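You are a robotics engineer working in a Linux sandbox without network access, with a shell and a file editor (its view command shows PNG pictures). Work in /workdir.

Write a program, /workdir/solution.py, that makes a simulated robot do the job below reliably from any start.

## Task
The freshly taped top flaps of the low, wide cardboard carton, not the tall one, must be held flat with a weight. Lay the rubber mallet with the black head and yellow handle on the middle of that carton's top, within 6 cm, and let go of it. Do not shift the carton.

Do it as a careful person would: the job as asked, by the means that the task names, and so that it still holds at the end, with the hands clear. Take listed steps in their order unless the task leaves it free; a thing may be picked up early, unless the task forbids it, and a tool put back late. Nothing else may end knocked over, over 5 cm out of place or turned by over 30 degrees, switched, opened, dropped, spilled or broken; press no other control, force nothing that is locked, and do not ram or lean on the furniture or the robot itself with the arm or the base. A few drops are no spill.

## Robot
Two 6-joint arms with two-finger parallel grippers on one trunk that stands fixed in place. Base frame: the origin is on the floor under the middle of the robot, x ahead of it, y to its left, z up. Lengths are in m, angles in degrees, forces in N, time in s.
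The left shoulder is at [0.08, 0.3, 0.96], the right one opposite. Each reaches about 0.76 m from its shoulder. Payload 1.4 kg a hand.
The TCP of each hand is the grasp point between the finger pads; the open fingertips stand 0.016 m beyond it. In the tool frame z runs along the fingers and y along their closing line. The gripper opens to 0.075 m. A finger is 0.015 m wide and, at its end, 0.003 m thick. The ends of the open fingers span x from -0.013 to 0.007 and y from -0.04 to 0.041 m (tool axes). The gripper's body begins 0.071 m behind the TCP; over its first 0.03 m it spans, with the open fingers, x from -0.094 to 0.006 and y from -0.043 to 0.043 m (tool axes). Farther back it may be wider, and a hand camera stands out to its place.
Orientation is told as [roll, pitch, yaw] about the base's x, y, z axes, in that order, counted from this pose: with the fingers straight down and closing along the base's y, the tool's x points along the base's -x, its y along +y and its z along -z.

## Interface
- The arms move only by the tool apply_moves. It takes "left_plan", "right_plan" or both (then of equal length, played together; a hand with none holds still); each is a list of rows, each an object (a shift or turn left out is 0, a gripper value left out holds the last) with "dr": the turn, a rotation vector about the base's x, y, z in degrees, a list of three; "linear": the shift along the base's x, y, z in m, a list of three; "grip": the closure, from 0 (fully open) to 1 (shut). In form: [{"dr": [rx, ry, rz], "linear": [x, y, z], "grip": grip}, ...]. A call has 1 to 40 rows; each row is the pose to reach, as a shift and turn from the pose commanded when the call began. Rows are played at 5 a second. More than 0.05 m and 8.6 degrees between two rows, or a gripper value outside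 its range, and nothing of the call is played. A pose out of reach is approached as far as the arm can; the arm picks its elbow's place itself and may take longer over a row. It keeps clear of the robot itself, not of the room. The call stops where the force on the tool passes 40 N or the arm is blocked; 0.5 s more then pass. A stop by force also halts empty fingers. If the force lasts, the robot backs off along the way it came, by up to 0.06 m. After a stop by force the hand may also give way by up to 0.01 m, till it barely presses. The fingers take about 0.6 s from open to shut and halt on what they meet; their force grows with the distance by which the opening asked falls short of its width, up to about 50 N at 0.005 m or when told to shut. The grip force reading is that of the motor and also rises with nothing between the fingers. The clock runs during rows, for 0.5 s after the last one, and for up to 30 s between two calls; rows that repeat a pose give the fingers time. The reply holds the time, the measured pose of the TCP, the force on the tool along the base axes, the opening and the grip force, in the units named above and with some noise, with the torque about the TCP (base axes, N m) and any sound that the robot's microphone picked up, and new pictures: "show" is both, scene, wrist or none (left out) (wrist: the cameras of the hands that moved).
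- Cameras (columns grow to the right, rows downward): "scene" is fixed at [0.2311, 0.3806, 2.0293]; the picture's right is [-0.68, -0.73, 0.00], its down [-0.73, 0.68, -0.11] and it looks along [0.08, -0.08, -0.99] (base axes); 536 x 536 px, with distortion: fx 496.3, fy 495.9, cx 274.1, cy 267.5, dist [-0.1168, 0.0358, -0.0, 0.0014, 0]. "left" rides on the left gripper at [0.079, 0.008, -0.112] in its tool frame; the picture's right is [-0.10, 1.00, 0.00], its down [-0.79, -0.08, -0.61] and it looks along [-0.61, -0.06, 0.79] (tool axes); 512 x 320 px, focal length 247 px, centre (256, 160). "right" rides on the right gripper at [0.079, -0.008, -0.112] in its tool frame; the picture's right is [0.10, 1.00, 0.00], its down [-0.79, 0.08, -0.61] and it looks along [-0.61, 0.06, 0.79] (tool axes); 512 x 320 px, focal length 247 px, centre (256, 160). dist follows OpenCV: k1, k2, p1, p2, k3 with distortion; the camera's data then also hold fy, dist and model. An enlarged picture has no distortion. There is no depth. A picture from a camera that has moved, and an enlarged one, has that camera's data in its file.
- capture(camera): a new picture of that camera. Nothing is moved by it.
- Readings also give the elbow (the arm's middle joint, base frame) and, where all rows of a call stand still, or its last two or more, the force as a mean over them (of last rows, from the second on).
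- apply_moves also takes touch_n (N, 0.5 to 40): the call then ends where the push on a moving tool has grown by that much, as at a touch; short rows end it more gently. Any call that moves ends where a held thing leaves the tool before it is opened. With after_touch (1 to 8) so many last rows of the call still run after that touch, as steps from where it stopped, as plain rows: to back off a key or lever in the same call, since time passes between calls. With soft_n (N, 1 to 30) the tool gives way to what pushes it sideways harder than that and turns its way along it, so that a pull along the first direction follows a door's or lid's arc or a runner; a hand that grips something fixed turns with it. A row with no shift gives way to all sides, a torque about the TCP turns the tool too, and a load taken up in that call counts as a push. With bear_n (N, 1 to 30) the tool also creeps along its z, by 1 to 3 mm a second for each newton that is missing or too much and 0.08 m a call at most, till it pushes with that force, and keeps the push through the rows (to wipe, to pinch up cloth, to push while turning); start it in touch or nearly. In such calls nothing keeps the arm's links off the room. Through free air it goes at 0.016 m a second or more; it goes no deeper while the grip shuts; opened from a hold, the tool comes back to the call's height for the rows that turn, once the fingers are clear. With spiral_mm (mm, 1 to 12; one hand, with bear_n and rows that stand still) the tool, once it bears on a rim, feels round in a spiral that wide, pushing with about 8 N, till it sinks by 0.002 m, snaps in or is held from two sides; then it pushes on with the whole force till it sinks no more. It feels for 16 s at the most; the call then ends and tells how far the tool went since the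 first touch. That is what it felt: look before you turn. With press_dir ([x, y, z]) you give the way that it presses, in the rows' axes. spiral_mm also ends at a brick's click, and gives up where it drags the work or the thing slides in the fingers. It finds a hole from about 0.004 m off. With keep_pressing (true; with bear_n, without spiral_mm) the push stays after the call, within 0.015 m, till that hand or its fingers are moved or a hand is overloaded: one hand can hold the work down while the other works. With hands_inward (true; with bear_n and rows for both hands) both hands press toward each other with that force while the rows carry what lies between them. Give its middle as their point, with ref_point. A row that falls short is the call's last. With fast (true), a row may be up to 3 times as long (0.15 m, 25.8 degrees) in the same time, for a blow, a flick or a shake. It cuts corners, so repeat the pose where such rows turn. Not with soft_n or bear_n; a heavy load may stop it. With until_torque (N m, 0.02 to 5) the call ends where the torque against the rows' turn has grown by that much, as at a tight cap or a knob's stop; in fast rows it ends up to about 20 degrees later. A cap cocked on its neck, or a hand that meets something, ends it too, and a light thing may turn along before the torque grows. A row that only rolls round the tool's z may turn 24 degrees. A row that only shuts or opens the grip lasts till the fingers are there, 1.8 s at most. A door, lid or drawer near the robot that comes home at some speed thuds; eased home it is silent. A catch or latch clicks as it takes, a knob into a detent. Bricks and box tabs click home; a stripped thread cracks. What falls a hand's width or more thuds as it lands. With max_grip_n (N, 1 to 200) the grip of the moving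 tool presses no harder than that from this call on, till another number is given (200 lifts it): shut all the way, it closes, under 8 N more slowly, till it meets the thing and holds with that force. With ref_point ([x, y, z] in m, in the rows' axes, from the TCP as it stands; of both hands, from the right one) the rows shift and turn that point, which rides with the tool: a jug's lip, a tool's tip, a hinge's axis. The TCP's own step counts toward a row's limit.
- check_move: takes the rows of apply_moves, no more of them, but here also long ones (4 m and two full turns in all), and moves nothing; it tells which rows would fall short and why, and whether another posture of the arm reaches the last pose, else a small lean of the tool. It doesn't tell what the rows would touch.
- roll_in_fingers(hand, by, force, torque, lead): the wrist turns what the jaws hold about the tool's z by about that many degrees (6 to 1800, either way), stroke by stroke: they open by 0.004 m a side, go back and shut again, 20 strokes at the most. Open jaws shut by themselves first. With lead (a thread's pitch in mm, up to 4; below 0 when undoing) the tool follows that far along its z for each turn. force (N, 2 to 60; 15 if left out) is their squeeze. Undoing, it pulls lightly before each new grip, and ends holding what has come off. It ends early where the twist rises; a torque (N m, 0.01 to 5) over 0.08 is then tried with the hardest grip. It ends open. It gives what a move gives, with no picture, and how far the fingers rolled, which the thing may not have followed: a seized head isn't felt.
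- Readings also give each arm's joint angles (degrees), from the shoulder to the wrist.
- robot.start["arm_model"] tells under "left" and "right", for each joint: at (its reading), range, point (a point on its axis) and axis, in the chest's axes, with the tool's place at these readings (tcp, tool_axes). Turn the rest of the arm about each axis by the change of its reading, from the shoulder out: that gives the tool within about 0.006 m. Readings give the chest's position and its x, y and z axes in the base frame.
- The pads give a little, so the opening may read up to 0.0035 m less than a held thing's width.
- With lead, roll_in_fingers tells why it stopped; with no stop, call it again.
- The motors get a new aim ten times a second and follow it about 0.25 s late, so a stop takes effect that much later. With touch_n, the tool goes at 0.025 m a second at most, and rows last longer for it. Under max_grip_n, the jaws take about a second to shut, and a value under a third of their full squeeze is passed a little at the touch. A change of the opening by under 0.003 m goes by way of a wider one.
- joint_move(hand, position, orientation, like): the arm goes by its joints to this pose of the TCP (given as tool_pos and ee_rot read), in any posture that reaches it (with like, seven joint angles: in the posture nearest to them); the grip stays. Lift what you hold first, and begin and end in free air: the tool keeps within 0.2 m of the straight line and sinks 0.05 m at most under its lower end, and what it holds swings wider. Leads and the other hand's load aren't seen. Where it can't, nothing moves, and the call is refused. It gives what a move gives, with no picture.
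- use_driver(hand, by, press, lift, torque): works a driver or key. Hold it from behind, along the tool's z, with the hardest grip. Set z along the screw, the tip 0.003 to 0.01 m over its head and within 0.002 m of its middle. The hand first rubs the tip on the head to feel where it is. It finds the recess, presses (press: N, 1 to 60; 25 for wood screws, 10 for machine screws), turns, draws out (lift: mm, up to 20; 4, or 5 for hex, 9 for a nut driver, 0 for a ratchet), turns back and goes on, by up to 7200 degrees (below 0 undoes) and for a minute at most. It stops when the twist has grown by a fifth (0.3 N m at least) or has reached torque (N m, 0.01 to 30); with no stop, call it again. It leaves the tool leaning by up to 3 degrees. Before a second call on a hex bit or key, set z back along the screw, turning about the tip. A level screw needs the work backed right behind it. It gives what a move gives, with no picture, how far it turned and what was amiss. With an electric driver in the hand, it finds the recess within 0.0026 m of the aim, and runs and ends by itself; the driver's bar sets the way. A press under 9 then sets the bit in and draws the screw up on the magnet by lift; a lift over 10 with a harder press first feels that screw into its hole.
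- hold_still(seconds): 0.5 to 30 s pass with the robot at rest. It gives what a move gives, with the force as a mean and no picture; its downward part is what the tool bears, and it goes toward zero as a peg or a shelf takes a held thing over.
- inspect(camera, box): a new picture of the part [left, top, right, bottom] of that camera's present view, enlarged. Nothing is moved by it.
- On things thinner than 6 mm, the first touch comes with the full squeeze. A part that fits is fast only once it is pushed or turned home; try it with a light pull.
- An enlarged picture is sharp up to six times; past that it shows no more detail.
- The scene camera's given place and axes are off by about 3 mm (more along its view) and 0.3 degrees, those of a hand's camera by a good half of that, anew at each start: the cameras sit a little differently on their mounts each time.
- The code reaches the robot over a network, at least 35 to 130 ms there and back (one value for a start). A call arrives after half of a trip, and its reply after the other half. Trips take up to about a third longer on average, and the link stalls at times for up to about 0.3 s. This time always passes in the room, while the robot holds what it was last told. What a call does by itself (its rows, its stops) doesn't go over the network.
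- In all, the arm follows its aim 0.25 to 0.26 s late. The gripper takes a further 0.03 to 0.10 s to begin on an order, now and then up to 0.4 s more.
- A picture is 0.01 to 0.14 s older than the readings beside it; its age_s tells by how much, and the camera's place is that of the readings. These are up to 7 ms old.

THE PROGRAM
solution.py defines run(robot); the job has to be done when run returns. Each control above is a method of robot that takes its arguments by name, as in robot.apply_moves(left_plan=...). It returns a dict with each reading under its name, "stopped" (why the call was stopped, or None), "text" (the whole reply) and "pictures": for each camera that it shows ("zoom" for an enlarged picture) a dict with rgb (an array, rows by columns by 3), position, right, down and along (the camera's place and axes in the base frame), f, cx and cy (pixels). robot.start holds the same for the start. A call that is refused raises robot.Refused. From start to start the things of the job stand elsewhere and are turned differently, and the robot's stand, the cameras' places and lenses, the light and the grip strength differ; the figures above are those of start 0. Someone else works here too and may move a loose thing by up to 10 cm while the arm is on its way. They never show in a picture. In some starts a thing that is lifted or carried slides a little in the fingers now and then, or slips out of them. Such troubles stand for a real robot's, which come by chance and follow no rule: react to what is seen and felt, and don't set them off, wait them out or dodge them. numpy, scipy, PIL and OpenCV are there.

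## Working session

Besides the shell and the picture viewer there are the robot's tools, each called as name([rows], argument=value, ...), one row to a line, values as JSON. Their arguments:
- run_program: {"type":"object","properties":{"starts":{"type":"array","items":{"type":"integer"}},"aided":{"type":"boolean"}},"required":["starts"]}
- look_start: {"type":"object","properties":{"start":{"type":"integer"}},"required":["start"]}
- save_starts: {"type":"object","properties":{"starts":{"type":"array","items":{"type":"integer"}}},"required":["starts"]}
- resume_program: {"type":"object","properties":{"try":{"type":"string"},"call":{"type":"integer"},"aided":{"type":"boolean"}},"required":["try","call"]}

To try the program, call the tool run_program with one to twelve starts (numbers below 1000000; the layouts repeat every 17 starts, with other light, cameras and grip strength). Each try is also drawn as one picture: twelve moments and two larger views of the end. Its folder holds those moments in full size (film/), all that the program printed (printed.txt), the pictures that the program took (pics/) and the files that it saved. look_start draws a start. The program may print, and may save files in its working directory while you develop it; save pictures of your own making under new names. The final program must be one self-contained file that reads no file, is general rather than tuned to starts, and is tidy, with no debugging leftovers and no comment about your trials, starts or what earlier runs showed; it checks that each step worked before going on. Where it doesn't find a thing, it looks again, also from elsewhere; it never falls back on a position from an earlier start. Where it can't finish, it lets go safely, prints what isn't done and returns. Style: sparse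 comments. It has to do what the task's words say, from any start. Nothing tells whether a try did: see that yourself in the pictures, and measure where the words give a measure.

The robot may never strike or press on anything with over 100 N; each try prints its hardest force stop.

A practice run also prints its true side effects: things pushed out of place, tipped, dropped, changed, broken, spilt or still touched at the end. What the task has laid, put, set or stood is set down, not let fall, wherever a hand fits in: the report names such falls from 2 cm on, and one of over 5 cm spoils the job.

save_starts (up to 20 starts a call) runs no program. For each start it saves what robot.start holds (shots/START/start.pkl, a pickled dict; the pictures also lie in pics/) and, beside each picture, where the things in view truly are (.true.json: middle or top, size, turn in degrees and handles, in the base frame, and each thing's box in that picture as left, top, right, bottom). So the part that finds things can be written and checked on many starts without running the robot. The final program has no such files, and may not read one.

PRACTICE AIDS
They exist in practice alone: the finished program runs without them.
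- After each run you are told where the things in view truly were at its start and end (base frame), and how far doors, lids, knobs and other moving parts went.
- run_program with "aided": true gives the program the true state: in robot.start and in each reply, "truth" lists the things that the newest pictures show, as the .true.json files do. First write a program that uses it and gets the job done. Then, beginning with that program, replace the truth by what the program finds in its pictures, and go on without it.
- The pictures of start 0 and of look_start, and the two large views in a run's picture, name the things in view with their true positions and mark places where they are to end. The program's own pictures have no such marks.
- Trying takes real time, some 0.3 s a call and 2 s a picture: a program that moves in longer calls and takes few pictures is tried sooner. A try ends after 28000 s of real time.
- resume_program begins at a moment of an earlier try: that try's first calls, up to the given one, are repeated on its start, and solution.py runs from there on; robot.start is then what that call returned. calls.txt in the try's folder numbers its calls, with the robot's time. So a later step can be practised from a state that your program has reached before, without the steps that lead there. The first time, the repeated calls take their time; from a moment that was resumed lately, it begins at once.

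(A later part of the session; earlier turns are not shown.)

```bash
cd /workdir; cat src/b_vision.py
```

```text
# ---------------------------------------------------------------- vision

class View:
    """A picture with its camera and its colour maps."""

    def __init__(self, picture, white=None):
        self.data = picture
        self.place = np.asarray(picture["position"], float)
        self.axes = np.array([picture["right"], picture["down"], picture["along"]], float)
        self.rgb = cv2.GaussianBlur(np.asarray(picture["rgb"], np.float32), (0, 0), 0.7)
        self.size = np.array(self.rgb.shape[1::-1])
        log = np.log(self.rgb + 8)
        if white is None:
            flat = log.reshape(-1, 3)[::7]
            light = flat.sum(1)
            flat = flat[light >= np.percentile(light, 40)]
            tint = flat[:, 0] - flat[:, 2]
            white = np.median(flat[tint <= np.percentile(tint, 60)], 0)
        self.white = white
        r, g, b = np.moveaxis(log - white, -1, 0)
        self.yellow, self.red, self.olive = 2 * g - r - b, r - g, g - b
        self.light = (r + g + b) / 3

    def project(self, points):
        local = (points - self.place) @ self.axes.T
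        depth = np.maximum(local[..., 2], 0.01)
        x, y = local[..., 0] / depth, local[..., 1] / depth
        if self.data.get("dist") is not None:
            k1, k2, p1, p2, k3 = self.data["dist"]
            r = np.minimum(x * x + y * y, 1.5)
            gain = 1 + r * (k1 + r * (k2 + r * k3))
            x, y = (x * gain + 2 * p1 * x * y + p2 * (r + 2 * x * x),
                    y * gain + 2 * p2 * x * y + p1 * (r + 2 * y * y))
        f = self.data["f"]
        return np.stack([self.data["cx"] - 0.5 + f * x,
                         self.data["cy"] - 0.5 + self.data.get("fy", f) * y], -1)

    def holds(self, pixels, border=1):
        return ((pixels >= border) & (pixels <= self.size - 1 - border)).all(-1)

    def read(self, image, pixels):
        flat = np.clip(pixels, -9, 9999).reshape(-1, pixels.shape[-2], 2).astype(np.float32)
        values = cv2.remap(image.astype(np.float32), flat, None, cv2.INTER_LINEAR)
        return values.reshape(pixels.shape[:-1])

    def at(self, image, points):
        return self.read(image, self.project(points))

    def paint(self, parts, grow=0):
        """The mask of the convex hulls of these point sets."""
        mask = np.zeros(self.light.shape, np.uint8)
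        for part in parts:
            pixels = np.clip(self.project(part), -3000, 3000).round().astype(np.int32)
            cv2.fillConvexPoly(mask, cv2.convexHull(pixels), 1)
        return cv2.dilate(mask, np.ones((2 * grow + 1,) * 2, np.uint8))


def ramp(values, low, high):
    return np.clip((values - low) / (high - low), 0, 1)


def level_grid(height, cell):
    x, y = np.meshgrid(np.arange(0.0, 1.2, cell), np.arange(-1.0, 1.0, cell))
    return np.stack([x, y, np.full_like(x, height)], -1)


def look_up(chart, points):
    column = np.clip(points[..., 0] / CELL + 0.5, 0, chart.shape[1] - 1).astype(int)
    row = np.clip((points[..., 1] + 1.0) / CELL + 0.5, 0, chart.shape[0] - 1).astype(int)
    return chart[row, column]


def match(view, images, template, height, cell, radius, angles, count):
    """The best level poses of a template (one weight map an image) at this height."""
    ground = level_grid(height, cell)
    planes = [view.at(image, ground) for image in images]
    steps = np.arange(-round(radius / cell), round(radius / cell) + 1) * cell
    x, y = np.meshgrid(steps, steps)
    scores = []
    for a in angles:
        weights = template(x * np.cos(a) + y * np.sin(a), y * np.cos(a) - x * np.sin(a))
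        scores.append(sum(cv2.filter2D(p, -1, w.astype(np.float32), borderType=cv2.BORDER_CONSTANT)
                          for p, w in zip(planes, weights)))
    best, which = np.max(scores, 0), np.argmax(scores, 0)
    found = []
    for _ in range(count):
        index = np.unravel_index(best.argmax(), best.shape)
        found.append((float(best[index]), frame(ground[index], UP * angles[which[index]])))
        best[np.linalg.norm(ground - ground[index], axis=-1) < radius / 3] = -9
    return found


def share(region):
    return region / max(region.sum(), 1)


def find_edges(view, image, pixels, normals, reach):
    """How far along each normal the image falls most steeply, and by how much."""
    steps = np.arange(-reach - 1.5, reach + 1.6, 0.5)
    profile = view.read(image, pixels[:, None] + steps[:, None] * normals[:, None])
    fall, steps = profile[:, :-4] - profile[:, 4:], steps[2:-2]
    k = (fall * (1 - 0.4 * (steps / reach) ** 2))[:, 1:-1].argmax(1) + 1
    a, b, c = (fall[np.arange(len(k)), k + i] for i in (-1, 0, 1))
    fine = np.clip((a - c) / np.minimum(a - 2 * b + c, -1e-6) / 4, -0.25, 0.25)
    return steps[k] + fine, b


def outline(view, pose, part, count):
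    """Points round a convex part's silhouette, with their pixels and outward normals."""
    pixels = view.project(carry(pose, part))
    a = cv2.convexHull(pixels.astype(np.float32), returnPoints=False)[:, 0]
    b = np.roll(a, -1)
    ends = np.cumsum(np.linalg.norm(pixels[b] - pixels[a], axis=1))
    marks = np.linspace(0, ends[-1], count, endpoint=False)
    k = np.searchsorted(ends, marks, "right")
    t = (ends[k] - marks) / np.diff(ends, prepend=0)[k]
    points = part[b[k]] + t[:, None] * (part[a[k]] - part[b[k]])
    normals = unit(pixels[b[k]] - pixels[a[k]])[:, ::-1] * [1, -1]
    return points, view.project(carry(pose, points)), normals


def fit_pose(view, pose, measure, prior, pivot, sigma, reaches):
    """Fit a model's edges to the picture; sigma is the prior's spread in shift and turn."""
    sigma = np.asarray(sigma, float)
    change = frame(-pivot) @ pose @ np.linalg.inv(prior) @ frame(pivot)
    state = np.concatenate(difference(np.eye(4), change))

    def posed(v):
        return moved(prior, v[..., :3], v[..., 3:], pivot)

    miss, spread = np.zeros(0), sigma
    for reach in reaches:
        points, normals, offsets, weights = measure(posed(state), reach)
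        if len(points) < 10:
            break
        goal = (view.project(carry(posed(state), points)) * normals).sum(-1) + offsets
        for _ in range(4):
            trials = state + np.vstack([np.zeros(6), 1e-4 * np.eye(6)])
            along = (view.project(carry(posed(trials), points)) * normals).sum(-1)
            miss, slope = goal - along[0], (along[1:] - along[0]).T / 1e-4
            trust = weights / (1 + (miss / max(reach / 3, 0.8)) ** 2) ** 2 / 4
            normal = slope.T @ (slope * trust[:, None]) + np.diag(sigma ** -2)
            state = state + np.linalg.solve(normal, slope.T @ (trust * miss) - state / sigma ** 2)
        spread = np.sqrt(np.diag(np.linalg.inv(normal)))
        miss = np.where(weights > 0.3, np.abs(miss), 9.0)
    return posed(state), miss, spread


def mallet_parts():
    ring = np.linspace(0, 2 * np.pi, 24, endpoint=False)
    c, s = np.cos(ring), np.sin(ring)

    def tube(stations):
        return np.vstack([on_handle(x) + r * np.stack([0 * c, c, s], -1) for x, r in stations])

    head = np.vstack([HEAD + np.stack([r * c, 0 * c + y * side, r * s], -1) for side in (1, -1)
                      for y, r in ((0.02, HEAD_RADIUS), (0.046, 0.0275), (HEAD_HALF, 0.025))])
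    shaft = tube([(SHAFT_FROM, SHAFT_RADIUS), (SHAFT_TO, SHAFT_RADIUS)])
    grip = tube([(-0.144, GRIP_RADIUS), (-0.088, GRIP_RADIUS), (SHAFT_FROM, 0.012)])
    return head, shaft, grip


def head_gap(points):
    d = points - HEAD
    out = np.hypot(d[..., 0], d[..., 2]) - HEAD_RADIUS, np.abs(d[..., 1]) - HEAD_HALF
    return np.hypot(*np.maximum(out, 0)) + np.minimum(np.maximum(*out), 0)


def handle_gap(points):
    s = np.clip(points[..., 0], TAIL + GRIP_RADIUS, SHAFT_TO)
    radius = np.interp(s, [-0.088, -0.03], [GRIP_RADIUS, SHAFT_RADIUS])
    return np.linalg.norm(points - on_handle(s), axis=-1) - radius


def behind(view, pose, points, gap):
    eye = spot(np.linalg.inv(pose), view.place)
    rays = unit(eye - points)[:, None] * np.arange(0.004, 0.2, 0.004)[:, None]
    return (gap(points[:, None] + rays) < -0.001).any(1)


def mallet_edges(view, pose, reach, hidden):
    """Outline points of the mallet, their normals, and the edges that lie beside them."""
    found = []
    grey = view.rgb.mean(-1)
    images = -np.sqrt(grey + 4), 0.5 * (view.yellow + view.olive), -np.sqrt(grey + 4)
    others = handle_gap, head_gap, head_gap
    for part, image, other, firm in zip(mallet_parts(), images, others, (1.2, 0.3, 1.2)):
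        points, pixels, normals = outline(view, pose, part, 90)
        keep = view.holds(pixels, reach + 3) & ~behind(view, pose, points, other)
        keep &= (points[:, 0] > -0.14) & ((other(points) > 0.002) | (other is head_gap))
        keep &= view.read(hidden, pixels) < 0.1
        if keep.any():
            offsets, fall = find_edges(view, image, pixels[keep], normals[keep], reach)
            found.append((points[keep], normals[keep], offsets, ramp(fall, 0.2 * firm, firm)))
    return [np.concatenate(x) for x in zip(*found)] or [np.zeros(0)] * 4


def mallet_likeness(view, poses, hidden):
    """For each pose: how yellow its shaft is against the sides, and how dark its head."""
    stations = on_handle(np.linspace(SHAFT_FROM + 0.006, SHAFT_TO - 0.006, 24))
    head = HEAD + grid([-0.014, 0.014], [-0.038, -0.02, 0.02, 0.038], [-0.012, 0.012])
    stations = stations[~behind(view, poses[0], stations + UP * 0.004, head_gap)]
    shaft = carry(poses, stations)
    side = unit(np.cross(poses[:, None, :3, 0], shaft - view.place))

    def mean(image, points, unseen):
        if not points.size:
            return np.full(len(poses), unseen)
        pixels = view.project(points)
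        seen = view.holds(pixels) & (view.read(hidden, pixels) < 0.5)
        return ((view.read(image, pixels) * seen).sum(1) + 2 * unseen) / (seen.sum(1) + 2)

    yellow = ramp(view.yellow, 0.33, 0.55)
    inner = mean(yellow, np.concatenate([shaft + k * side for k in (-0.006, 0, 0.006)], 1), 0.65)
    outer = mean(yellow, np.concatenate([shaft + k * side for k in (-0.019, 0.019)], 1), 0.0)
    return inner - outer, mean(ramp(-view.light, 0.35, 0.8), carry(poses, head), 0.6)


def fit_mallet(view, guess, prior, pivot, sigma, reaches, hidden=None):
    hidden = np.zeros_like(view.light) if hidden is None else hidden
    pose, miss, spread = fit_pose(view, guess, lambda p, r: mallet_edges(view, p, r, hidden),
                                  prior, pivot, sigma, reaches)
    shaft, head = mallet_likeness(view, pose[None], hidden)
    agree = float((miss < 1.5).sum() / max(len(miss), 40))
    sure = shaft[0] > 0.5 and head[0] > 0.55 and agree > 0.42
    return SimpleNamespace(pose=pose, sure=sure, agree=agree, spread=spread, like=(shaft[0], head[0]))


def mallet_template(s, t):
    t = np.abs(t)
    along = (s > SHAFT_FROM) & (s < SHAFT_TO)
    head = (np.abs(s - HEAD[0]) < 0.024) & (t < 0.045)
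    grip = (s > -0.14) & (s < SHAFT_FROM) & (t < 0.012)
    beside = (s > TAIL) & (s < SHAFT_TO - 0.01) & (t > 0.022) & (t < 0.045)
    yellow = share(along & (t < 0.01)) - share(along & beside) - 0.5 * share(head | grip)
    return yellow, 0.3 * share(head) + 0.15 * share(grip) - 0.15 * share(beside)


def find_mallet(view, height):
    images = ramp(view.yellow, 0.35, 0.6), ramp(-view.light, 0.5, 0.9)
    fits = []
    for score, pose in match(view, images, mallet_template, height + HEAD[2], 0.006, 0.18,
                             np.radians(np.arange(0, 360, 6)), 2):
        if score > 0.5:
            pose = moved(pose, -UP * HEAD[2])
            fits.append(fit_mallet(view, pose, pose, pose[:3, 3], [0.05, 0.05, 0.1, 1e-3, 1e-3, 0.2],
                                   (7, 5, 3, 2, 2)))
    return max((f for f in fits if f.sure), key=lambda f: f.agree, default=None)


def carton_corners(grow=0.0):
    half = CARTON[:2] / 2 + grow
    return grid([-half[0], half[0]], [-half[1], half[1]], [-CARTON[2], 0.0])


def carton_edges(view, pose, reach):
    points, pixels, normals = outline(view, pose, carton_corners(), 200)
    offsets, fall = find_edges(view, np.minimum(view.red, 0.3), pixels, normals, reach)
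    edge = pixels + offsets[:, None] * normals
    keep = view.holds(edge, 4) & (view.read(view.red, edge + 4 * normals) < 0.12)
    keep &= view.read(view.light, edge + 4 * normals) > -1.3
    return points, normals, offsets, keep * ramp(fall, 0.03, 0.1)


def fit_carton(view, guess, lift):
    pose, miss, spread = fit_pose(view, guess, lambda p, r: carton_edges(view, p, r), guess,
                                  guess[:3, 3], [0.05, 0.05, lift, 1e-3, 1e-3, 0.2], (22, 14, 8, 4, 2))
    top = carry(pose, grid(np.linspace(-0.17, 0.17, 14), np.linspace(-0.13, 0.13, 10), [0.0]))
    filled = (view.at(view.red, top) > 0.04).mean()
    agree = (miss < 1.2).mean()
    sure = agree > 0.4 and filled > 0.5 and spread[:2].max() < 0.004
    return SimpleNamespace(pose=pose, sure=sure, agree=agree, spread=spread, filled=filled)


def carton_template(s, t):
    s, t = np.abs(s), np.abs(t)
    top = (s < CARTON[0] / 2) & (t < CARTON[1] / 2)
    rim = (s < CARTON[0] / 2 + 0.03) & (t < CARTON[1] / 2 + 0.03) & ~top
    tape = top & (s < 0.02)
    return share(top & (s > 0.03)) - 0.5 * share(rim) - 0.3 * share(tape),


def find_carton(view, height, lift=0.05):
    """The carton whose top has the low one's size at about this height."""
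    card = (view.red > 0.09) & (view.yellow < 0.35) & (view.olive > 0.22) & (view.light > -1.2)
    if card.sum() < 500:
        return None
    top = np.percentile(view.light[card], 70)
    tone = np.median(view.red[card & (view.light > top - 0.15)])
    image = ramp(view.red, 0.6 * tone, 0.85 * tone) * ramp(view.light, top - 0.4, top - 0.2) * card
    fits = [fit_carton(view, pose, lift) for score, pose in match(
        view, [image], carton_template, height, 0.008, 0.29, np.radians(np.arange(0, 180, 3)), 3)
        if score > 0.3]
    fits = [f for f in fits if f.sure and abs(f.pose[2, 3] - height) < 0.06]
    return max(fits, key=lambda f: f.agree, default=None)


def survey_table(view, height, hidden):
    """The table's pose, and a chart of the distance to the other things that lie on it."""
    yellow = cv2.GaussianBlur(view.yellow, (0, 0), 1.5)
    bare = (yellow > 0.025) & (view.red < 0.06) & (view.light > -0.8) & (hidden == 0)
    if bare.sum() < 1000:
        return None
    tone = np.median(view.light[bare])
    evidence = 2 * ramp(yellow, 0.0, 0.035) * (view.red < 0.06) * (view.light > tone - 0.45) - 1
    evidence = evidence * (hidden == 0)

    def square(s, t):
        return share(np.maximum(np.abs(s), np.abs(t)) < TABLE / 2),

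    (score, pose), = match(view, [evidence], square, height, 0.01, 0.43, np.radians(np.arange(0, 90, 1.5)), 1)
    if score < 0.1:
        return None
    ground = level_grid(height + CLUTTER / 2, CELL)
    other = (view.at(view.light, ground) < tone - 0.65) | (view.at(view.olive, ground) < -0.15)
    rays = ground - view.place
    beneath = ground + rays * (height - ground[..., 2:]) / rays[..., 2:]
    other &= (box_gap(pose, beneath, [TABLE / 2, TABLE / 2, 1]) < -0.012) & (view.at(hidden, ground) < 0.1)
    other = ndimage.binary_opening(ndimage.binary_closing(other), np.ones((3, 3)))
    apart = ndimage.distance_transform_edt(~other) * CELL if other.any() else np.ones(other.shape)
    return SimpleNamespace(pose=pose, apart=apart, score=score)
```

```bash
cd /workdir; cut -c1-230 runs/010_start11/log.txt
```

```text
  1 t8 l n9 [-69 -73 145] [ -5 -40 -14] -> [ 329  228 1033] [  0 -40 -15] F [ 3 -1  3] gap 0.0749 
       T rub [0.525, -0.093, 0.819] yaw 128.0 tilt 0 z [0.79, 0.848]
       T car [0.803, 0.081, 0.859] yaw -59.0 tilt 0 z [0.79, 0.927]
  2 t10 r n9 [-64 -45 146] [ -3 -40  -9] -> [ 333 -347 1031] [  0 -40  -9] F [0 2 1] gap 0.0751 
  3 capture scene
ROOM carton [0.809 0.08  0.92 ] 121 mallet [ 0.527 -0.093  0.783] 128 miss 0.358
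PLAN ('left', [-54.0, -28.0, 1.0, 0.018, 0.01, 0.016], 7.5, array([0.779, 0.075, 0.924]), 104)
  4 t18 l n16 [  92 -281 -155] [ 54 -18 -30] -> [422 -53 879] [ 56 -14 -74] F [-1  1  2] gap 0.0402 
  5 capture left
   SIGHT True ag 0.64 [0.95 0.93] shift [-2.  1. 15.] turn [-1.6 -0.3 -1.8] spread [ 1.  1.  2. 11. 14.  7.]
  6 capture scene
  7 t20 l n5 [ 20  -2 -27] [ 2 -1 -2] -> [439 -56 854] [ 57 -12 -77] F [-1  1  2] gap 0.0402 
  8 t21 l n1 [ 2  1 -2] [0 0 0] -> [442 -56 854] [ 58 -12 -77] F [-1 -1  1] gap 0.0402 
  9 capture left
   SIGHT True ag 0.63 [0.93 0.92] shift [ 1. -2. -1.] turn [ 0.4 -0.2  0.2] spread [ 1.  1.  1. 11. 13.  5.]
 10 t23 l n4 [ 25   5 -17] [0 1 0] -> [466 -50 836] [ 57 -11 -76] F [-4  6  0] gap 0.0402 
 11 capture left
   SIGHT True ag 0.64 [0.89 0.92] shift [-1.  1. -0.] turn [-0.4 -0.2  0. ] spread [ 0.  0.  0.  9. 10.  5.]
 12 t24 l n2 [ 8 -1 -4] [0 0 0] -> [474 -53 831] [ 57 -12 -76] F [0 0 0] gap 0.0402 
 13 t25 l n2 [ 8  3 -4] [0 0 0] -> [483 -49 828] [ 57 -11 -76] F [-5  6  5] gap 0.0402 
 14 t26 l n1 [ 3 -1 -3] [0 0 0] -> [484 -48 824] [ 57 -11 -76] F [-4  5  3] gap 0.0402 
 15 capture left
   SIGHT True ag 0.52 [0.72 0.93] shift [-2.  1. -1.] turn [-0.1  0.   0.4] spread [1. 1. 0. 7. 7. 4.]
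 16 t28 l n2 [0 0 0] [0 0 0] -> [484 -49 823] [ 57 -11 -76] F [-3  4  1] gap 0.0312 
 17 t28 l n2 [ 5  1 -3] [0 0 1] -> [490 -47 821] [ 57 -12 -76] F [-3  3  2] gap 0.0312 
 18 capture left
   SIGHT True ag 0.52 [0.68 0.94] shift [2. 0. 0.] turn [ 0.  -0.1 -0.2] spread [0. 0. 0. 8. 9. 4.]
 19 t30 l n2 [0 0 0] [0 0 0] -> [490 -48 821] [ 57 -12 -76] F [-3  1  1] gap 0.0206 
       T rub [0.526, -0.092, 0.819] yaw 128.0 tilt 0 z [0.79, 0.849]
 20 capture left
   SIGHT True ag 0.44 [0.51 0.93] shift [ 2. -0. -1.] turn [-0.2 -1.8  1. ] spread [ 2.  2.  0. 15. 17. 19.]
 21 t32 l n6 [ 0  0 40] [0 0 0] -> [484 -44 825] [ 55 -11 -75] F [ 2 -5 -8] gap 0.0206 
       T rub [0.519, -0.089, 0.821] yaw 128.0 tilt 3 z [0.787, 0.855]
 22 t34 l n5 [ 6 -4 35] [ 0 -3  0] -> [487 -48 853] [ 55 -11 -77] F [ 2 -4 -7] gap 0.0206 
       T rub [0.521, -0.093, 0.848] yaw 127.0 tilt 2 z [0.815, 0.881]
 23 capture left
   SIGHT True ag 0.50 [0.65 0.91] shift [ 1. -3.  8.] turn [ 1.5 -1.5  0.7] spread [ 3.  5.  1. 17. 19. 14.]
 24 t37 l n8 [ 81 -21  85] [ -3  -1 -13] -> [567 -71 938] [ 55 -14 -89] F [-12  12  -6] gap 0.0176 
       T rub [0.581, -0.126, 0.946] yaw 102.0 tilt 29 z [0.864, 1.027]
 25 t40 l n11 [105  74  67] [-1 -5 -9] -> [671   3 997] [ 58 -15 -98] F [-10   7  -8] gap 0.0176 
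       T rub [0.676, -0.054, 1.007] yaw 94.0 tilt 28 z [0.923, 1.092]
 26 t42 l n11 [100 127   0] [ 6 -9 -6] -> [772 127 985] [  65  -11 -106] F [ 0 -1 -2] gap 0.0176 
       T rub [0.768, 0.069, 0.993] yaw 85.0 tilt 21 z [0.919, 1.067]
 27 capture scene
 28 capture left
   SIGHT False ag 0.24 [0.65 0.93] shift [  3. -11.   1.] turn [ 0.9 -0.2 -1.4] spread [ 3.  2.  4. 61. 24. 47.]
 29 t45 l n3 [-2  2 12] [ 3 -2  1] -> [774 131 985] [  65   -8 -106] F [12 -4 -4] gap 0.0174 
       T rub [0.771, 0.074, 0.989] yaw 85.0 tilt 18 z [0.924, 1.055]
 30 t46 l n2 [-3 -1 12] [ 0 -1  0] -> [773 131 983] [  65   -8 -106] F [10 -2 -5] gap 0.0174 
       T rub [0.771, 0.075, 0.986] yaw 86.0 tilt 18 z [0.922, 1.051]
 31 t47 l n2 [-2 -1 14] [-1 -1  0] -> [768 129 978] [  63   -8 -105] F [-3  2 -2] gap 0.0173 stopped in row 2 (left hand): the arm was blocked; the commanded pose is now the measured one
       T rub [0.766, 0.073, 0.984] yaw 86.0 tilt 19 z [0.921, 1.048]
Trying again: the left arm was stopped: stopped in row 2 (left hand): the arm was blocked; the commanded pose is now the measured one
 32 t49 l n2 [0 0 0] [0 0 0] -> [766 130 975] [  63   -8 -105] F [-4  1 -2] gap 0.0399 
       T rub [0.757, 0.073, 0.975] yaw 87.0 tilt 8 z [0.923, 1.026]
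 33 capture scene
 34 t50 l n4 [-17  -4   9] [0 0 0] -> [753 130 970] [  62   -8 -105] F [18 -4 -1] gap 0.0398 
       T rub [0.749, 0.069, 0.956] yaw 84.0 tilt 0 z [0.927, 0.985]
 35 t52 l n3 [-4 -4 14] [ 0 -1  0] -> [749 129 973] [  61   -8 -104] F [-4  3 -6] gap 0.0399 
       T rub [0.748, 0.069, 0.956] yaw 84.0 tilt 0 z [0.927, 0.985]
 36 t52 l n2 [ 0 -4 12] [-1 -1 -1] -> [749 129 979] [  62   -8 -104] F [ 2  0 -5] gap 0.0399 
       T rub [0.749, 0.07, 0.965] yaw 85.0 tilt 4 z [0.925, 1.005]
 37 t54 l n4 [-17  -7  15] [ 0 -1 -1] -> [ 734  115 1037] [  68   -8 -107] F [ 5 -2  0] gap 0.0395 
       T rub [0.741, 0.062, 0.956] yaw 83.0 tilt 0 z [0.927, 0.985]
 38 t56 l n7 [ -3   7 -43] [2 5 1] -> [ 732  118 1014] [  65   -8 -106] F [ 7 -2  2] gap 0.0395 
 39 t58 l n4 [  0   4 -20] [1 2 1] -> [731 120 993] [  62   -8 -106] F [-1  0  1] gap 0.0395 
 40 capture left
   SIGHT False ag 0.05 [0.65 0.6 ] shift [ 1. 18. 30.] turn [ 5.2  2.1 -1.4] spread [10. 10. 10. 43. 63. 68.]
 41 t59 l n4 [-25  -4  15] [0 0 0] -> [708 119 990] [  61   -7 -105] F [ 8 -2  0] gap 0.0395 
 42 t60 l n3 [-2 -3 18] [-1 -2  0] -> [ 706  117 1004] [  62   -8 -105] F [ 5 -2 -3] gap 0.0395 
 43 t65 l n18 [-377  111   26] [-56  36  55] -> [ 329  225 1044] [  1 -41 -15] F [ 2 -1  2] gap 0.0395 
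 44 capture scene
ROOM carton [0.808 0.08  0.92 ] 121 mallet [0.745 0.063 0.92 ] 83 miss 0.065
PLAN None
```

```bash
cd /workdir; cut -c1-250 runs/010_start16/log.txt; ls runs/010_start16 runs/010_start16/*/ | head -60
```

```text
  1 t9 l n9 [-69 -72 146] [ -5 -40 -14] -> [ 328  228 1031] [  0 -40 -15] F [1 1 1] gap 0.0751 
       T rub [0.487, -0.132, 0.819] yaw 140.0 tilt 0 z [0.79, 0.848]
       T car [0.783, 0.019, 0.859] yaw 127.0 tilt 0 z [0.79, 0.927]
  2 t12 r n9 [-64 -45 146] [ -3 -40  -9] -> [ 334 -347 1030] [  0 -40  -9] F [4 1 3] gap 0.0749 
  3 capture scene
ROOM carton [0.783 0.02  0.917] 127 mallet [ 0.484 -0.131  0.78 ] 140 miss 0.363
PLAN ('left', [-44.0, -28.0, 1.0, 0.015, 0.012, 0.016], 7.4, array([0.76 , 0.014, 0.925]), 93)
  4 t22 l n18 [  47 -333 -155] [ 46  -8 -21] -> [ 376 -104  881] [ 46 -17 -60] F [ 2 -1  2] gap 0.0406 
  5 capture left
   SIGHT True ag 0.67 [0.95 0.94] shift [-10.   1.  20.] turn [-1.1 -2.1 -3.4] spread [ 1.  1.  1. 12. 11.  7.]
  6 capture scene
  7 t24 l n5 [ 25  -5 -20] [ 3  1 -3] -> [ 399 -111  860] [ 47 -14 -64] F [ 0 -2  1] gap 0.0406 
  8 t25 l n1 [3 2 0] [0 1 0] -> [ 402 -110  858] [ 47 -14 -64] F [  3 -10   0] gap 0.0406 
  9 capture left
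   SIGHT True ag 0.69 [0.9  0.94] shift [-1. -4.  1.] turn [ 0.1 -0.   0.2] spread [ 1.  1.  1. 11. 10.  6.]
 10 t26 l n4 [ 23   7 -15] [0 0 0] -> [ 426 -101  847] [ 46 -14 -63] F [-2  4  1] gap 0.0406 
 11 t27 l n1 [-1 -1 -4] [0 0 0] -> [ 425 -103  842] [ 46 -14 -64] F [ 3 -8  1] gap 0.0406 
 12 capture left
   SIGHT True ag 0.57 [0.9  0.94] shift [-0.  2. -0.] turn [-1.4  0.3  0.2] spread [ 1.  1.  1. 11. 13.  7.]
 13 t28 l n2 [ 6  1 -7] [ 1 -1  0] -> [ 429 -102  832] [ 47 -14 -63] F [-6 13  2] gap 0.0406 
 14 t30 l n3 [ 9  2 -3] [ 0 -1  0] -> [ 436 -102  828] [ 48 -14 -64] F [-3  4  1] gap 0.0406 
 15 t30 l n1 [ 4  3 -1] [0 0 0] -> [440 -99 829] [ 48 -14 -64] F [-4  3 -1] gap 0.0406 
 16 capture left
   SIGHT True ag 0.55 [0.83 0.94] shift [-0. -3.  0.] turn [ 0.9 -0.4  0.2] spread [1. 1. 1. 8. 8. 4.]
 17 t32 l n2 [0 0 0] [0 0 0] -> [441 -99 829] [ 48 -14 -64] F [ 0 -1  1] gap 0.0311 
 18 t33 l n2 [ 2  4 -4] [0 1 0] -> [443 -96 825] [ 48 -14 -64] F [ 1 -6  2] gap 0.0311 
 19 capture left
   SIGHT True ag 0.51 [0.74 0.93] shift [1. 3. 0.] turn [-0.7  0.2  0.7] spread [ 0.  0.  0. 10. 13.  4.]
 20 t34 l n2 [0 0 0] [0 0 0] -> [443 -96 824] [ 47 -14 -64] F [-4  4  0] gap 0.0208 
       T rub [0.488, -0.131, 0.819] yaw 140.0 tilt 1 z [0.79, 0.849]
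 21 capture left
   SIGHT True ag 0.68 [0.57 0.93] shift [ 0. -1. -2.] turn [ 0.3 -2.   0.2] spread [0. 0. 1. 9. 8. 5.]
 22 t36 l n6 [ 0  0 40] [0 0 0] -> [439 -92 836] [ 45 -12 -62] F [-4  4 -5] gap 0.0208 
       T rub [0.483, -0.128, 0.828] yaw 140.0 tilt 3 z [0.791, 0.866]
 23 t38 l n4 [ 5 -4 27] [ 0 -3  0] -> [444 -97 860] [ 46 -14 -63] F [  5 -11  -5] gap 0.0173 
       T rub [0.486, -0.129, 0.854] yaw 135.0 tilt 37 z [0.786, 0.923]
 24 capture left
       T rub [0.487, -0.13, 0.855] yaw 135.0 tilt 37 z [0.785, 0.924]
   SIGHT True ag 0.43 [0.98 0.93] shift [ 2. -0.  6.] turn [ 0.1 -0.6  0.5] spread [ 1.  1.  1. 31. 27.  8.]
 25 t40 l n6 [60 -8 39] [ -3   2 -17] -> [ 509 -105  923] [ 46 -16 -80] F [  7 -11   2] gap 0.0002 
       T rub [0.52, -0.174, 0.819] yaw 136.0 tilt 1 z [0.789, 0.849]
 26 t41 l n12 [100  39  78] [  1  -6 -19] -> [ 508 -105  920] [ 46 -16 -80] F [0 0 0] gap 0.0002 stopped in row 1 (left hand): the held thing left the tool; the commanded pose is now the measured one
       T rub [0.52, -0.174, 0.819] yaw 136.0 tilt 0 z [0.79, 0.848]
Trying again: the left arm was stopped: stopped in row 1 (left hand): the held thing left the tool; the commanded pose is now the measured one
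 27 t42 l n2 [0 0 0] [0 0 0] -> [ 509 -105  919] [ 46 -16 -80] F [-4  7 -2] gap 0.0406 
 28 capture scene
 29 t44 l n4 [-11  -8  15] [0 0 0] -> [ 499 -111  931] [ 45 -16 -80] F [-5 10 -3] gap 0.0406 
 30 t45 l n4 [-13 -10  17] [0 0 0] -> [ 486 -121  958] [ 46 -17 -80] F [-3  6  1] gap 0.0406 
 31 t46 l n2 [  0   1 -11] [1 1 0] -> [ 486 -120  946] [ 46 -16 -80] F [-4  7  1] gap 0.0406 
 32 capture left
   SIGHT True ag 0.44 [0.72 0.6 ] shift [ 1. -7. 15.] turn [ 1.   0.2 -6.7] spread [ 8.  8.  4. 49. 49.  9.]
 33 t48 l n4 [-17 -12  24] [0 0 0] -> [ 480 -124  955] [ 46 -16 -80] F [-2  4  0] gap 0.0406  left hand out of reach, approached as far as the arm can: row 2 (row 2: the arm is stretched; short by 0.007 m and 0.0 degrees)
 34 t49 l n3 [-11  -8  15] [0 0 0] -> [ 476 -126  956] [ 46 -16 -80] F [-2  3  0] gap 0.0406  left hand out of reach, approached as far as the arm can: row 2 (row 2: the arm can't take that pose from this posture; short by 0.008 m and 0.0 degrees)
 35 t54 l n19 [-148  354   74] [-44  15  40] -> [ 328  228 1028] [  1 -39 -16] F [ 2 -3  3] gap 0.0406 
 36 capture scene
ROOM carton [0.783 0.02  0.917] 127 mallet [ 0.517 -0.174  0.78 ] 136 miss 0.357
PLAN ('right', [-44.0, -28.0, 1.0, 0.015, 0.012, 0.016], 8.8, array([0.751, 0.005, 0.926]), 141)
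 37 t63 r n13 [  77  207 -154] [ 47  -7 -30] -> [ 412 -141  879] [ 47 -17 -64] F [0 0 4] gap 0.041 
       T rub [0.565, -0.196, 0.819] yaw 136.0 tilt 0 z [0.79, 0.848]
 38 capture right
   SIGHT True ag 0.65 [0.85 0.95] shift [-53. -20.   6.] turn [-1.6 -2.5 -4.7] spread [ 1.  1.  1. 11. 10.  6.]
 39 capture scene
Trying again: something has been moved
 40 t67 r n13 [ -79 -208  152] [-46   7  29] -> [ 334 -348 1023] [  0 -39 -11] F [ 0  1 -3] gap 0.041 
 41 capture scene
ROOM carton [0.783 0.02  0.917] 127 mallet [ 0.562 -0.196  0.78 ] 136 miss 0.338
PLAN ('right', [-44.0, -28.0, 1.0, 0.015, 0.012, 0.016], 8.8, array([0.751, 0.005, 0.926]), 141)
 42 t76 r n13 [ 123  186 -147] [ 46  -8 -29] -> [ 456 -162  883] [ 47 -17 -64] F [1 0 2] gap 0.041 
 43 capture right
   SIGHT True ag 0.69 [0.95 0.9 ] shift [-11.  -9.   3.] turn [-2.2 -1.5 -3.8] spread [ 3.  2.  3. 16. 15.  9.]
 44 capture scene
 45 t79 r n7 [ 33   1 -39] [ 3  1 -4] -> [ 484 -161  840] [ 47 -14 -68] F [-3  0  1] gap 0.041 
 46 t80 r n1 [6 0 4] [ 0 -1  0] -> [ 489 -160  844] [ 48 -14 -69] F [-4 -1  2] gap 0.041 
 47 capture right
   SIGHT True ag 0.65 [0.82 0.85] shift [4. 3. 5.] turn [-0.3 -1.2 -0.6] spread [ 1.  1.  1.  9. 10.  6.]
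 48 t81 r n3 [ 16   3 -13] [1 1 0] -> [ 506 -158  832] [ 48 -13 -69] F [-4  0  2] gap 0.041 
 49 capture right
   SIGHT True ag 0.56 [0.68 0.89] shift [ 1.  0. -0.] turn [ 0.  -0.   0.2] spread [ 1.  1.  1.  8. 10.  5.]
 50 t83 r n2 [ 5  2 -7] [0 0 0] -> [ 511 -156  824] [ 48 -13 -69] F [-4 -1  0] gap 0.041 
 51 t84 r n2 [ 7  1 -5] [0 0 0] -> [ 520 -154  820] [ 48 -13 -69] F [-4  0  2] gap 0.041 
 52 t85 r n2 [ 2  0 -5] [0 0 0] -> [ 521 -154  820] [ 48 -13 -69] F [-6 -2  4] gap 0.041 
 53 t86 r n1 [ 0  0 -4] [0 0 0] -> [ 522 -153  819] [ 48 -13 -69] F [-16  -6  17] gap 0.0409 
 54 capture right
   SIGHT True ag 0.55 [0.53 0.88] shift [ 1. -0. -0.] turn [0.  0.  0.3] spread [1. 1. 0. 6. 6. 3.]
 55 t87 r n2 [0 0 0] [0 0 0] -> [ 523 -154  816] [ 48 -13 -69] F [-6 -2  4] gap 0.0309 
 56 t88 r n2 [ 0  3 -4] [0 0 0] -> [ 524 -152  816] [ 48 -13 -69] F [-7 -4  6] gap 0.0309 
 57 t89 r n1 [-1  1 -4] [0 0 0] -> [ 526 -152  816] [ 48 -13 -69] F [-8 -4  6] gap 0.0309 
 58 capture right
   SIGHT True ag 0.44 [0.55 0.91] shift [4. 4. 0.] turn [-1.7  0.1  3.8] spread [1. 1. 0. 7. 8. 5.]
 59 t90 r n2 [0 0 0] [0 0 0] -> [ 526 -151  814] [ 48 -13 -69] F [-7 -3  6] gap 0.0211 
       T rub [0.566, -0.196, 0.819] yaw 136.0 tilt 0 z [0.79, 0.848]
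 60 capture right
   SIGHT True ag 0.49 [0.65 0.91] shift [ 1. -2. -0.] turn [-0.2  0.4  0.8] spread [1. 1. 0. 6. 7. 8.]
 61 t92 r n6 [ 0  0 40] [0 0 0] -> [ 512 -156  819] [ 43 -15 -67] F [ 1  1 -7] gap 0.0211 
       T rub [0.552, -0.2, 0.82] yaw 136.0 tilt 6 z [0.785, 0.856]
 62 t94 r n5 [14  5 36] [ 3 -4 -1] -> [ 512 -155  834] [ 43 -13 -68] F [ 0  0 -8] gap 0.0211 
       T rub [0.55, -0.198, 0.834] yaw 135.0 tilt 5 z [0.795, 0.873]
 63 t96 r n4 [14  4 21] [ 2 -4  0] -> [ 525 -150  850] [ 47 -13 -69] F [ 0  0 -7] gap 0.0211 
       T rub [0.563, -0.192, 0.851] yaw 136.0 tilt 2 z [0.818, 0.883]
 64 capture right
   SIGHT True ag 0.66 [0.67 0.87] shift [ 5. -0. -1.] turn [0.3 0.3 1.7] spread [0. 0. 0. 5. 5. 4.]
 65 t100 r n10 [-1 63 56] [-3  8  6] -> [553 -95 941] [ 57 -13 -63] F [0 0 0] gap 0.0002 stopped in row 8 (right hand): the held thing left the tool; the commanded pose is now the measured one
       T rub [0.641, -0.134, 0.825] yaw 148.0 tilt 91 z [0.752, 0.898]
Trying again: the right arm was stopped: stopped in row 8 (right hand): the held thing left the tool; the commanded pose is now the measured one
 66 t101 r n2 [0 0 0] [0 0 0] -> [553 -96 940] [ 56 -13 -63] F [0 1 0] gap 0.0402 
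       T rub [0.64, -0.135, 0.825] yaw 149.0 tilt 90 z [0.753, 0.897]
 67 capture scene
 68 t102 r n4 [-10 -13  12] [0 0 0] -> [ 546 -107  950] [ 57 -13 -63] F [ 4  3 -1] gap 0.0402 
 69 t104 r n4 [-13 -14  14] [0 0 0] -> [ 534 -121  962] [ 56 -13 -63] F [5 2 0] gap 0.0402 
 70 capture right
   SIGHT False ag 0.00 [0.02 0.6 ] shift [0. 0. 0.] turn [-0. -0. -0.] spread [10. 10. 10. 70. 70. 70.]
 71 t106 r n4 [-15 -20  18] [0 0 0] -> [ 518 -141  982] [ 56 -13 -63] F [ 5  1 -2] gap 0.0402 
 72 t110 r n13 [-185 -208   48] [-55  10  23] -> [ 332 -349 1032] [  0 -40 -10] F [ 2  2 -1] gap 0.0402 
 73 capture scene
 74 t116 l n6 [  7 120   4] [-1 -1 25] -> [ 331  347 1027] [  0 -39  10] F [ 0 -2 -1] gap 0.0406 
 75 t118 r n5 [ -44 -110   -1] [  0   0 -25] -> [ 286 -459 1032] [  0 -40 -35] F [ 0  1 -1] gap 0.0402 
 76 capture scene
 77 t124 l n6 [-43 112   3] [ 0 -1 25] -> [ 288  458 1031] [  0 -40  35] F [-2 -2 -2] gap 0.0406 
 78 t127 r n11 [ 43 231  -1] [ 0  0 50] -> [ 327 -230 1029] [  0 -40  15] F [-2 -2 -1] gap 0.0402 
 79 capture scene
 80 t133 l n7 [-111   94    0] [ 0  0 30] -> [ 179  552 1032] [  0 -40  65] F [2 0 2] gap 0.0406 
 81 t137 r n17 [-149 -322    1] [  0   0 -80] -> [ 180 -550 1032] [  0 -40 -65] F [ 1 -1  2] gap 0.0402 
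 82 capture scene
runs/010_start16:
calls.txt
film
film.png
log.txt
pics
printed.txt
sights.pkl
solution.py

runs/010_start16/film/:
00_0s.png
01_22s.png
02_27s.png
03_42s.png
04_54s.png
05_67s.png
06_77s.png
07_94s.png
08_110s.png
09_118s.png
10_127s.png
11_137s.png

runs/010_start16/pics/:
000_left.json
000_left.png
000_right.json
000_right.png
000_scene.json
000_scene.png
004_scene.json
004_scene.png
007_left.json
007_left.png
008_scene.json
008_scene.png
011_left.json
011_left.png
015_left.json
015_left.png
019_left.json
019_left.png
023_left.json
023_left.png
025_left.json
025_left.png
028_left.json
028_left.png
033_scene.json
033_scene.png
037_left.json
037_left.png
043_scene.json
043_scene.png
046_right.json
046_right.png
047_scene.json
047_scene.png
049_scene.json
```

```bash
cd /workdir; cut -c1-250 runs/010_start7/log.txt
```

```text
  1 t9 l n9 [-64  48 147] [  4 -40  10] -> [ 332  350 1033] [  0 -40  10] F [ 4 -1  4] gap 0.075 
       T rub [0.523, -0.141, 0.819] yaw -45.0 tilt 0 z [0.79, 0.848]
       T car [0.631, 0.062, 0.859] yaw -43.0 tilt 0 z [0.79, 0.927]
  2 t12 r n11 [-110 -158  148] [-13 -39 -34] -> [ 289 -458 1031] [  0 -40 -34] F [2 0 2] gap 0.075 
  3 capture scene
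ROOM carton [0.631 0.062 0.927] 137 mallet [ 0.523 -0.14   0.79 ] -45 miss 0.267
PLAN ('right', [54.0, 28.0, -1.0, 0.021, 0.01, 0.016], 2.9, array([0.616, 0.088, 0.927]), -60)
  4 t22 r n17 [ 207  264 -146] [ 46 -28  -3] -> [ 497 -197  890] [ 59 -20 -70] F [3 0 0] gap 0.0402 
  5 capture right
   SIGHT True ag 0.72 [0.97 0.8 ] shift [-1.  1. 28.] turn [ 3.7 -1.3 -1.4] spread [ 3.  6.  3. 34. 21. 31.]
  6 capture scene
  7 t24 r n4 [ 19   6 -22] [ 2 -3  0] -> [ 511 -190  863] [ 62 -19 -71] F [-4 -1  2] gap 0.0402 
  8 t25 r n1 [ 5 -1  5] [ 0 -1  0] -> [ 516 -190  868] [ 63 -19 -72] F [-3 -1  4] gap 0.0402 
  9 capture right
   SIGHT True ag 0.60 [0.94 0.66] shift [-3. -4. -1.] turn [-0.3  0.1 -0.1] spread [ 4.  4.  2. 32. 32. 31.]
 10 t27 r n4 [ 20   2 -13] [0 0 0] -> [ 536 -187  856] [ 63 -19 -72] F [-4  0  2] gap 0.0402 
 11 capture right
   SIGHT True ag 0.62 [0.98 0.69] shift [ 0. -0. -3.] turn [-0.4 -0.3 -0.2] spread [ 2.  2.  2. 27. 30. 23.]
 12 t28 r n3 [ 6  0 -7] [-1  1  0] -> [ 544 -187  851] [ 63 -19 -72] F [-5 -1  4] gap 0.0402 
 13 t29 r n2 [ 7  1 -6] [0 0 0] -> [ 552 -186  845] [ 62 -19 -71] F [-4  0  2] gap 0.0402 
 14 t30 r n2 [ 5  1 -3] [0 0 0] -> [ 556 -185  842] [ 62 -19 -71] F [-5 -1  2] gap 0.0402 
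 15 capture right
   SIGHT True ag 0.69 [0.96 0.69] shift [ 0. -1. -2.] turn [-1.7 -1.3 -1.9] spread [ 3.  2.  1. 25. 35. 18.]
 16 t31 r n2 [0 0 0] [0 0 0] -> [ 556 -185  842] [ 62 -20 -71] F [-3 -1  2] gap 0.0308 
 17 t32 r n3 [ 4  3 -6] [-2  0 -2] -> [ 561 -184  838] [ 61 -21 -73] F [-1  0  2] gap 0.0308 
 18 capture right
   SIGHT True ag 0.76 [0.97 0.62] shift [-0.  1. -2.] turn [-0.3  0.6  1.2] spread [ 3.  2.  0. 21. 32. 14.]
 19 t34 r n2 [0 0 0] [0 0 0] -> [ 562 -184  838] [ 62 -21 -73] F [-4 -1  3] gap 0.0211 
 20 capture right
   SIGHT True ag 0.78 [0.96 0.56] shift [ 0.  2. -2.] turn [ 0.  -0.4  0.5] spread [ 3.  2.  1. 22. 36. 18.]
 21 t36 r n6 [ 0  0 40] [0 0 0] -> [ 551 -185  846] [ 56 -21 -72] F [2 0 0] gap 0.0211 
       T rub [0.515, -0.139, 0.82] yaw -46.0 tilt 1 z [0.79, 0.851]
 22 t37 r n5 [11  1 33] [ 1 -5  0] -> [ 550 -186  851] [ 56 -20 -71] F [  3   0 -10] gap 0.0211 
       T rub [0.512, -0.138, 0.825] yaw -46.0 tilt 1 z [0.792, 0.858]
 23 t39 r n4 [12  2 27] [ 1 -5  0] -> [ 548 -186  847] [ 54 -20 -70] F [ 0  0 -1] gap 0.0211 stopped in row 4 (right hand): the arm was blocked; the commanded pose is now the measured one
       T rub [0.511, -0.139, 0.824] yaw -46.0 tilt 2 z [0.789, 0.859]
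Trying again: the right arm was stopped: stopped in row 4 (right hand): the arm was blocked; the commanded pose is now the measured one
 24 t40 r n2 [0 0 0] [0 0 0] -> [ 553 -185  853] [ 56 -21 -71] F [ 0  0 -2] gap 0.0401 
       T rub [0.51, -0.138, 0.819] yaw -46.0 tilt 0 z [0.79, 0.848]
 25 capture scene
 26 t42 r n4 [-12 -10  13] [0 0 0] -> [ 549 -193  878] [ 59 -21 -72] F [ 4  1 -2] gap 0.0397 
 27 t43 r n3 [ -8  -2 -12] [-1  3  0] -> [ 544 -194  871] [ 58 -21 -72] F [ 1  0 -1] gap 0.0397 
 28 t45 r n4 [-15 -11   6] [0 2 0] -> [ 528 -204  875] [ 56 -20 -71] F [ 4  2 -4] gap 0.0397 
 29 capture right
   SIGHT True ag 0.74 [0.97 0.81] shift [-1. -4. 22.] turn [ 2.1 -2.8 -1.3] spread [ 4.  4.  2. 21. 22. 25.]
 30 t46 r n4 [-18 -15  21] [0 0 0] -> [ 511 -218  897] [ 56 -21 -71] F [ 2  2 -4] gap 0.0397 
 31 t50 r n16 [-223 -242  134] [-43  28   5] -> [ 288 -461 1029] [  0 -39 -35] F [-2  1 -5] gap 0.0397 
 32 capture scene
ROOM carton [0.631 0.062 0.927] 137 mallet [ 0.509 -0.136  0.79 ] -46 miss 0.270
PLAN ('right', [54.0, 28.0, -1.0, 0.021, 0.01, 0.016], 2.9, array([0.616, 0.088, 0.927]), -60)
 33 t62 r n17 [ 193  271 -144] [ 45 -29  -3] -> [ 482 -193  893] [ 59 -20 -70] F [ 1 -1  2] gap 0.0397 
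 34 capture right
   SIGHT True ag 0.75 [0.81 0.78] shift [-0.  2. 27.] turn [ 4.  -1.7 -1.8] spread [ 3.  6.  3. 30. 19. 30.]
 35 capture scene
 36 t65 r n5 [ 21   7 -27] [ 2 -4 -1] -> [ 497 -186  862] [ 63 -19 -72] F [-3 -2  3] gap 0.0397 
 37 t65 r n1 [6 0 4] [ 0 -1 -1] -> [ 505 -186  868] [ 64 -19 -73] F [-3 -2  2] gap 0.0397 
 38 capture right
   SIGHT True ag 0.59 [0.97 0.66] shift [ 0. -2. -1.] turn [-1.2 -0.7 -0.2] spread [ 4.  4.  2. 26. 30. 28.]
 39 t67 r n4 [ 22   2 -15] [-1  1  0] -> [ 528 -184  855] [ 63 -20 -73] F [-6 -1  3] gap 0.0397 
 40 capture right
   SIGHT True ag 0.70 [0.96 0.69] shift [-1. -1. -3.] turn [-1.8 -1.3 -1.4] spread [ 3.  3.  1. 29. 33. 22.]
 41 t68 r n4 [ 6  1 -9] [-3  1 -2] -> [ 533 -182  845] [ 61 -22 -74] F [-5 -1  3] gap 0.0397 
 42 t70 r n2 [ 8  0 -3] [0 0 0] -> [ 540 -181  843] [ 62 -22 -74] F [-3 -1  2] gap 0.0397 
 43 t70 r n2 [ 6  0 -3] [0 0 0] -> [ 547 -181  841] [ 62 -22 -74] F [-3 -1  3] gap 0.0397 
 44 capture right
   SIGHT True ag 0.85 [0.98 0.66] shift [-1. -3. -1.] turn [ 0.3  0.6 -0.1] spread [ 2.  2.  0. 19. 29. 13.]
 45 t72 r n2 [0 0 0] [0 0 0] -> [ 549 -181  841] [ 62 -22 -74] F [-4 -1  2] gap 0.0309 
 46 t73 r n2 [-1  1 -7] [1 0 0] -> [ 549 -181  837] [ 62 -22 -74] F [-3 -1  4] gap 0.0309 
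 47 capture right
   SIGHT True ag 0.87 [0.96 0.56] shift [ 0.  1. -1.] turn [0.  0.4 0.6] spread [ 3.  3.  1. 22. 34. 17.]
 48 t74 r n2 [0 0 0] [0 0 0] -> [ 548 -181  837] [ 62 -22 -74] F [-3  0  3] gap 0.0208 
 49 capture right
   SIGHT True ag 0.53 [0.95 0.56] shift [-1.  5.  0.] turn [0.9 0.7 4.9] spread [ 3.  3.  1. 26. 45. 19.]
 50 t76 r n6 [ 0  0 40] [0 0 0] -> [ 538 -184  845] [ 57 -21 -73] F [ 1  1 -6] gap 0.0208 
       T rub [0.498, -0.14, 0.828] yaw -46.0 tilt 5 z [0.788, 0.868]
 51 t78 r n5 [10  3 32] [ 1 -5  0] -> [ 536 -183  853] [ 56 -22 -72] F [ 4  0 -9] gap 0.0208 
       T rub [0.495, -0.141, 0.835] yaw -46.0 tilt 6 z [0.794, 0.876]
 52 t79 r n4 [13  2 24] [ 1 -5  0] -> [ 547 -180  870] [ 60 -22 -74] F [-1  0 -7] gap 0.0208 
       T rub [0.507, -0.138, 0.849] yaw -46.0 tilt 2 z [0.816, 0.881]
 53 capture right
   SIGHT False ag 0.68 [0.95 0.54] shift [ 0.  2. -3.] turn [0.5 0.7 0.9] spread [ 7.  7.  1. 25. 42. 20.]
 54 t84 r n13 [ 75   1 137] [ 10  -1 -10] -> [ 632 -178 1011] [ 65 -14 -86] F [-9 -2 -7] gap 0.0208 
       T rub [0.603, -0.128, 0.993] yaw -57.0 tilt 7 z [0.946, 1.039]
 55 t86 r n8 [ 19 100   7] [-5  5  1] -> [ 651  -79 1020] [ 60 -20 -83] F [-9 -5 -6] gap 0.0208 
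       T rub [0.62, -0.032, 0.999] yaw -55.0 tilt 1 z [0.966, 1.031]
 56 t88 r n8 [ -5 115 -13] [ 0  2 -1] -> [ 648   39 1009] [ 60 -20 -83] F [-11  -9  -8] gap 0.0208 
       T rub [0.617, 0.082, 0.985] yaw -56.0 tilt 2 z [0.953, 1.018]
 57 capture scene
 58 capture right
   SIGHT False ag 0.55 [0.96 0.47] shift [-17.   6.  -4.] turn [-2.3  1.2  5.1] spread [ 5.  5.  1. 13. 23. 38.]
 59 t90 r n1 [-3 -2 -2] [ 1  1 -1] -> [ 646   37 1000] [ 58 -20 -84] F [ 7  5 -2] gap 0.0208 
       T rub [0.616, 0.081, 0.976] yaw -56.0 tilt 3 z [0.943, 1.009]
 60 t91 r n1 [-1  0  7] [ 1 -1  0] -> [639  36 981] [ 54 -21 -82] F [ 0 -1 -2] gap 0.0208 stopped in row 1 (right hand): the arm was blocked; the commanded pose is now the measured one
       T rub [0.607, 0.079, 0.96] yaw -56.0 tilt 6 z [0.926, 0.994]
Trying again: the right arm was stopped: stopped in row 1 (right hand): the arm was blocked; the commanded pose is now the measured one
 61 t92 r n2 [0 0 0] [0 0 0] -> [640  36 986] [ 55 -21 -82] F [-4 -3 -2] gap 0.0399 
       T rub [0.605, 0.077, 0.956] yaw -56.0 tilt 0 z [0.927, 0.985]
 62 capture scene
 63 t93 r n4 [-14  -7  13] [0 0 0] -> [631  29 998] [ 56 -21 -83] F [8 6 1] gap 0.0396 
       T rub [0.604, 0.077, 0.956] yaw -56.0 tilt 0 z [0.927, 0.985]
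 64 t95 r n4 [-18  -8  14] [0 1 0] -> [ 618   22 1021] [ 57 -20 -83] F [6 5 2] gap 0.0396 
 65 t96 r n2 [-5 -1 -9] [-1  2  0] -> [ 612   20 1011] [ 55 -21 -82] F [7 4 2] gap 0.0396 
 66 capture right
   SIGHT False ag 0.27 [0.22 0.07] shift [-13.  -6.   0.] turn [-1.1  1.7 -1.1] spread [ 9.  9.  9. 30. 45. 41.]
 67 t97 r n4 [-20  -9  20] [0 0 0] -> [ 591   12 1028] [ 55 -21 -82] F [10  7  2] gap 0.0396 
 68 t104 r n26 [-304 -471    2] [-39  31  16] -> [ 291 -460 1043] [  1 -41 -36] F [ 1 -1  2] gap 0.0396 
 69 capture scene
ROOM carton [0.632 0.062 0.927] 137 mallet [0.605 0.078 0.927] -56 miss 0.031
```

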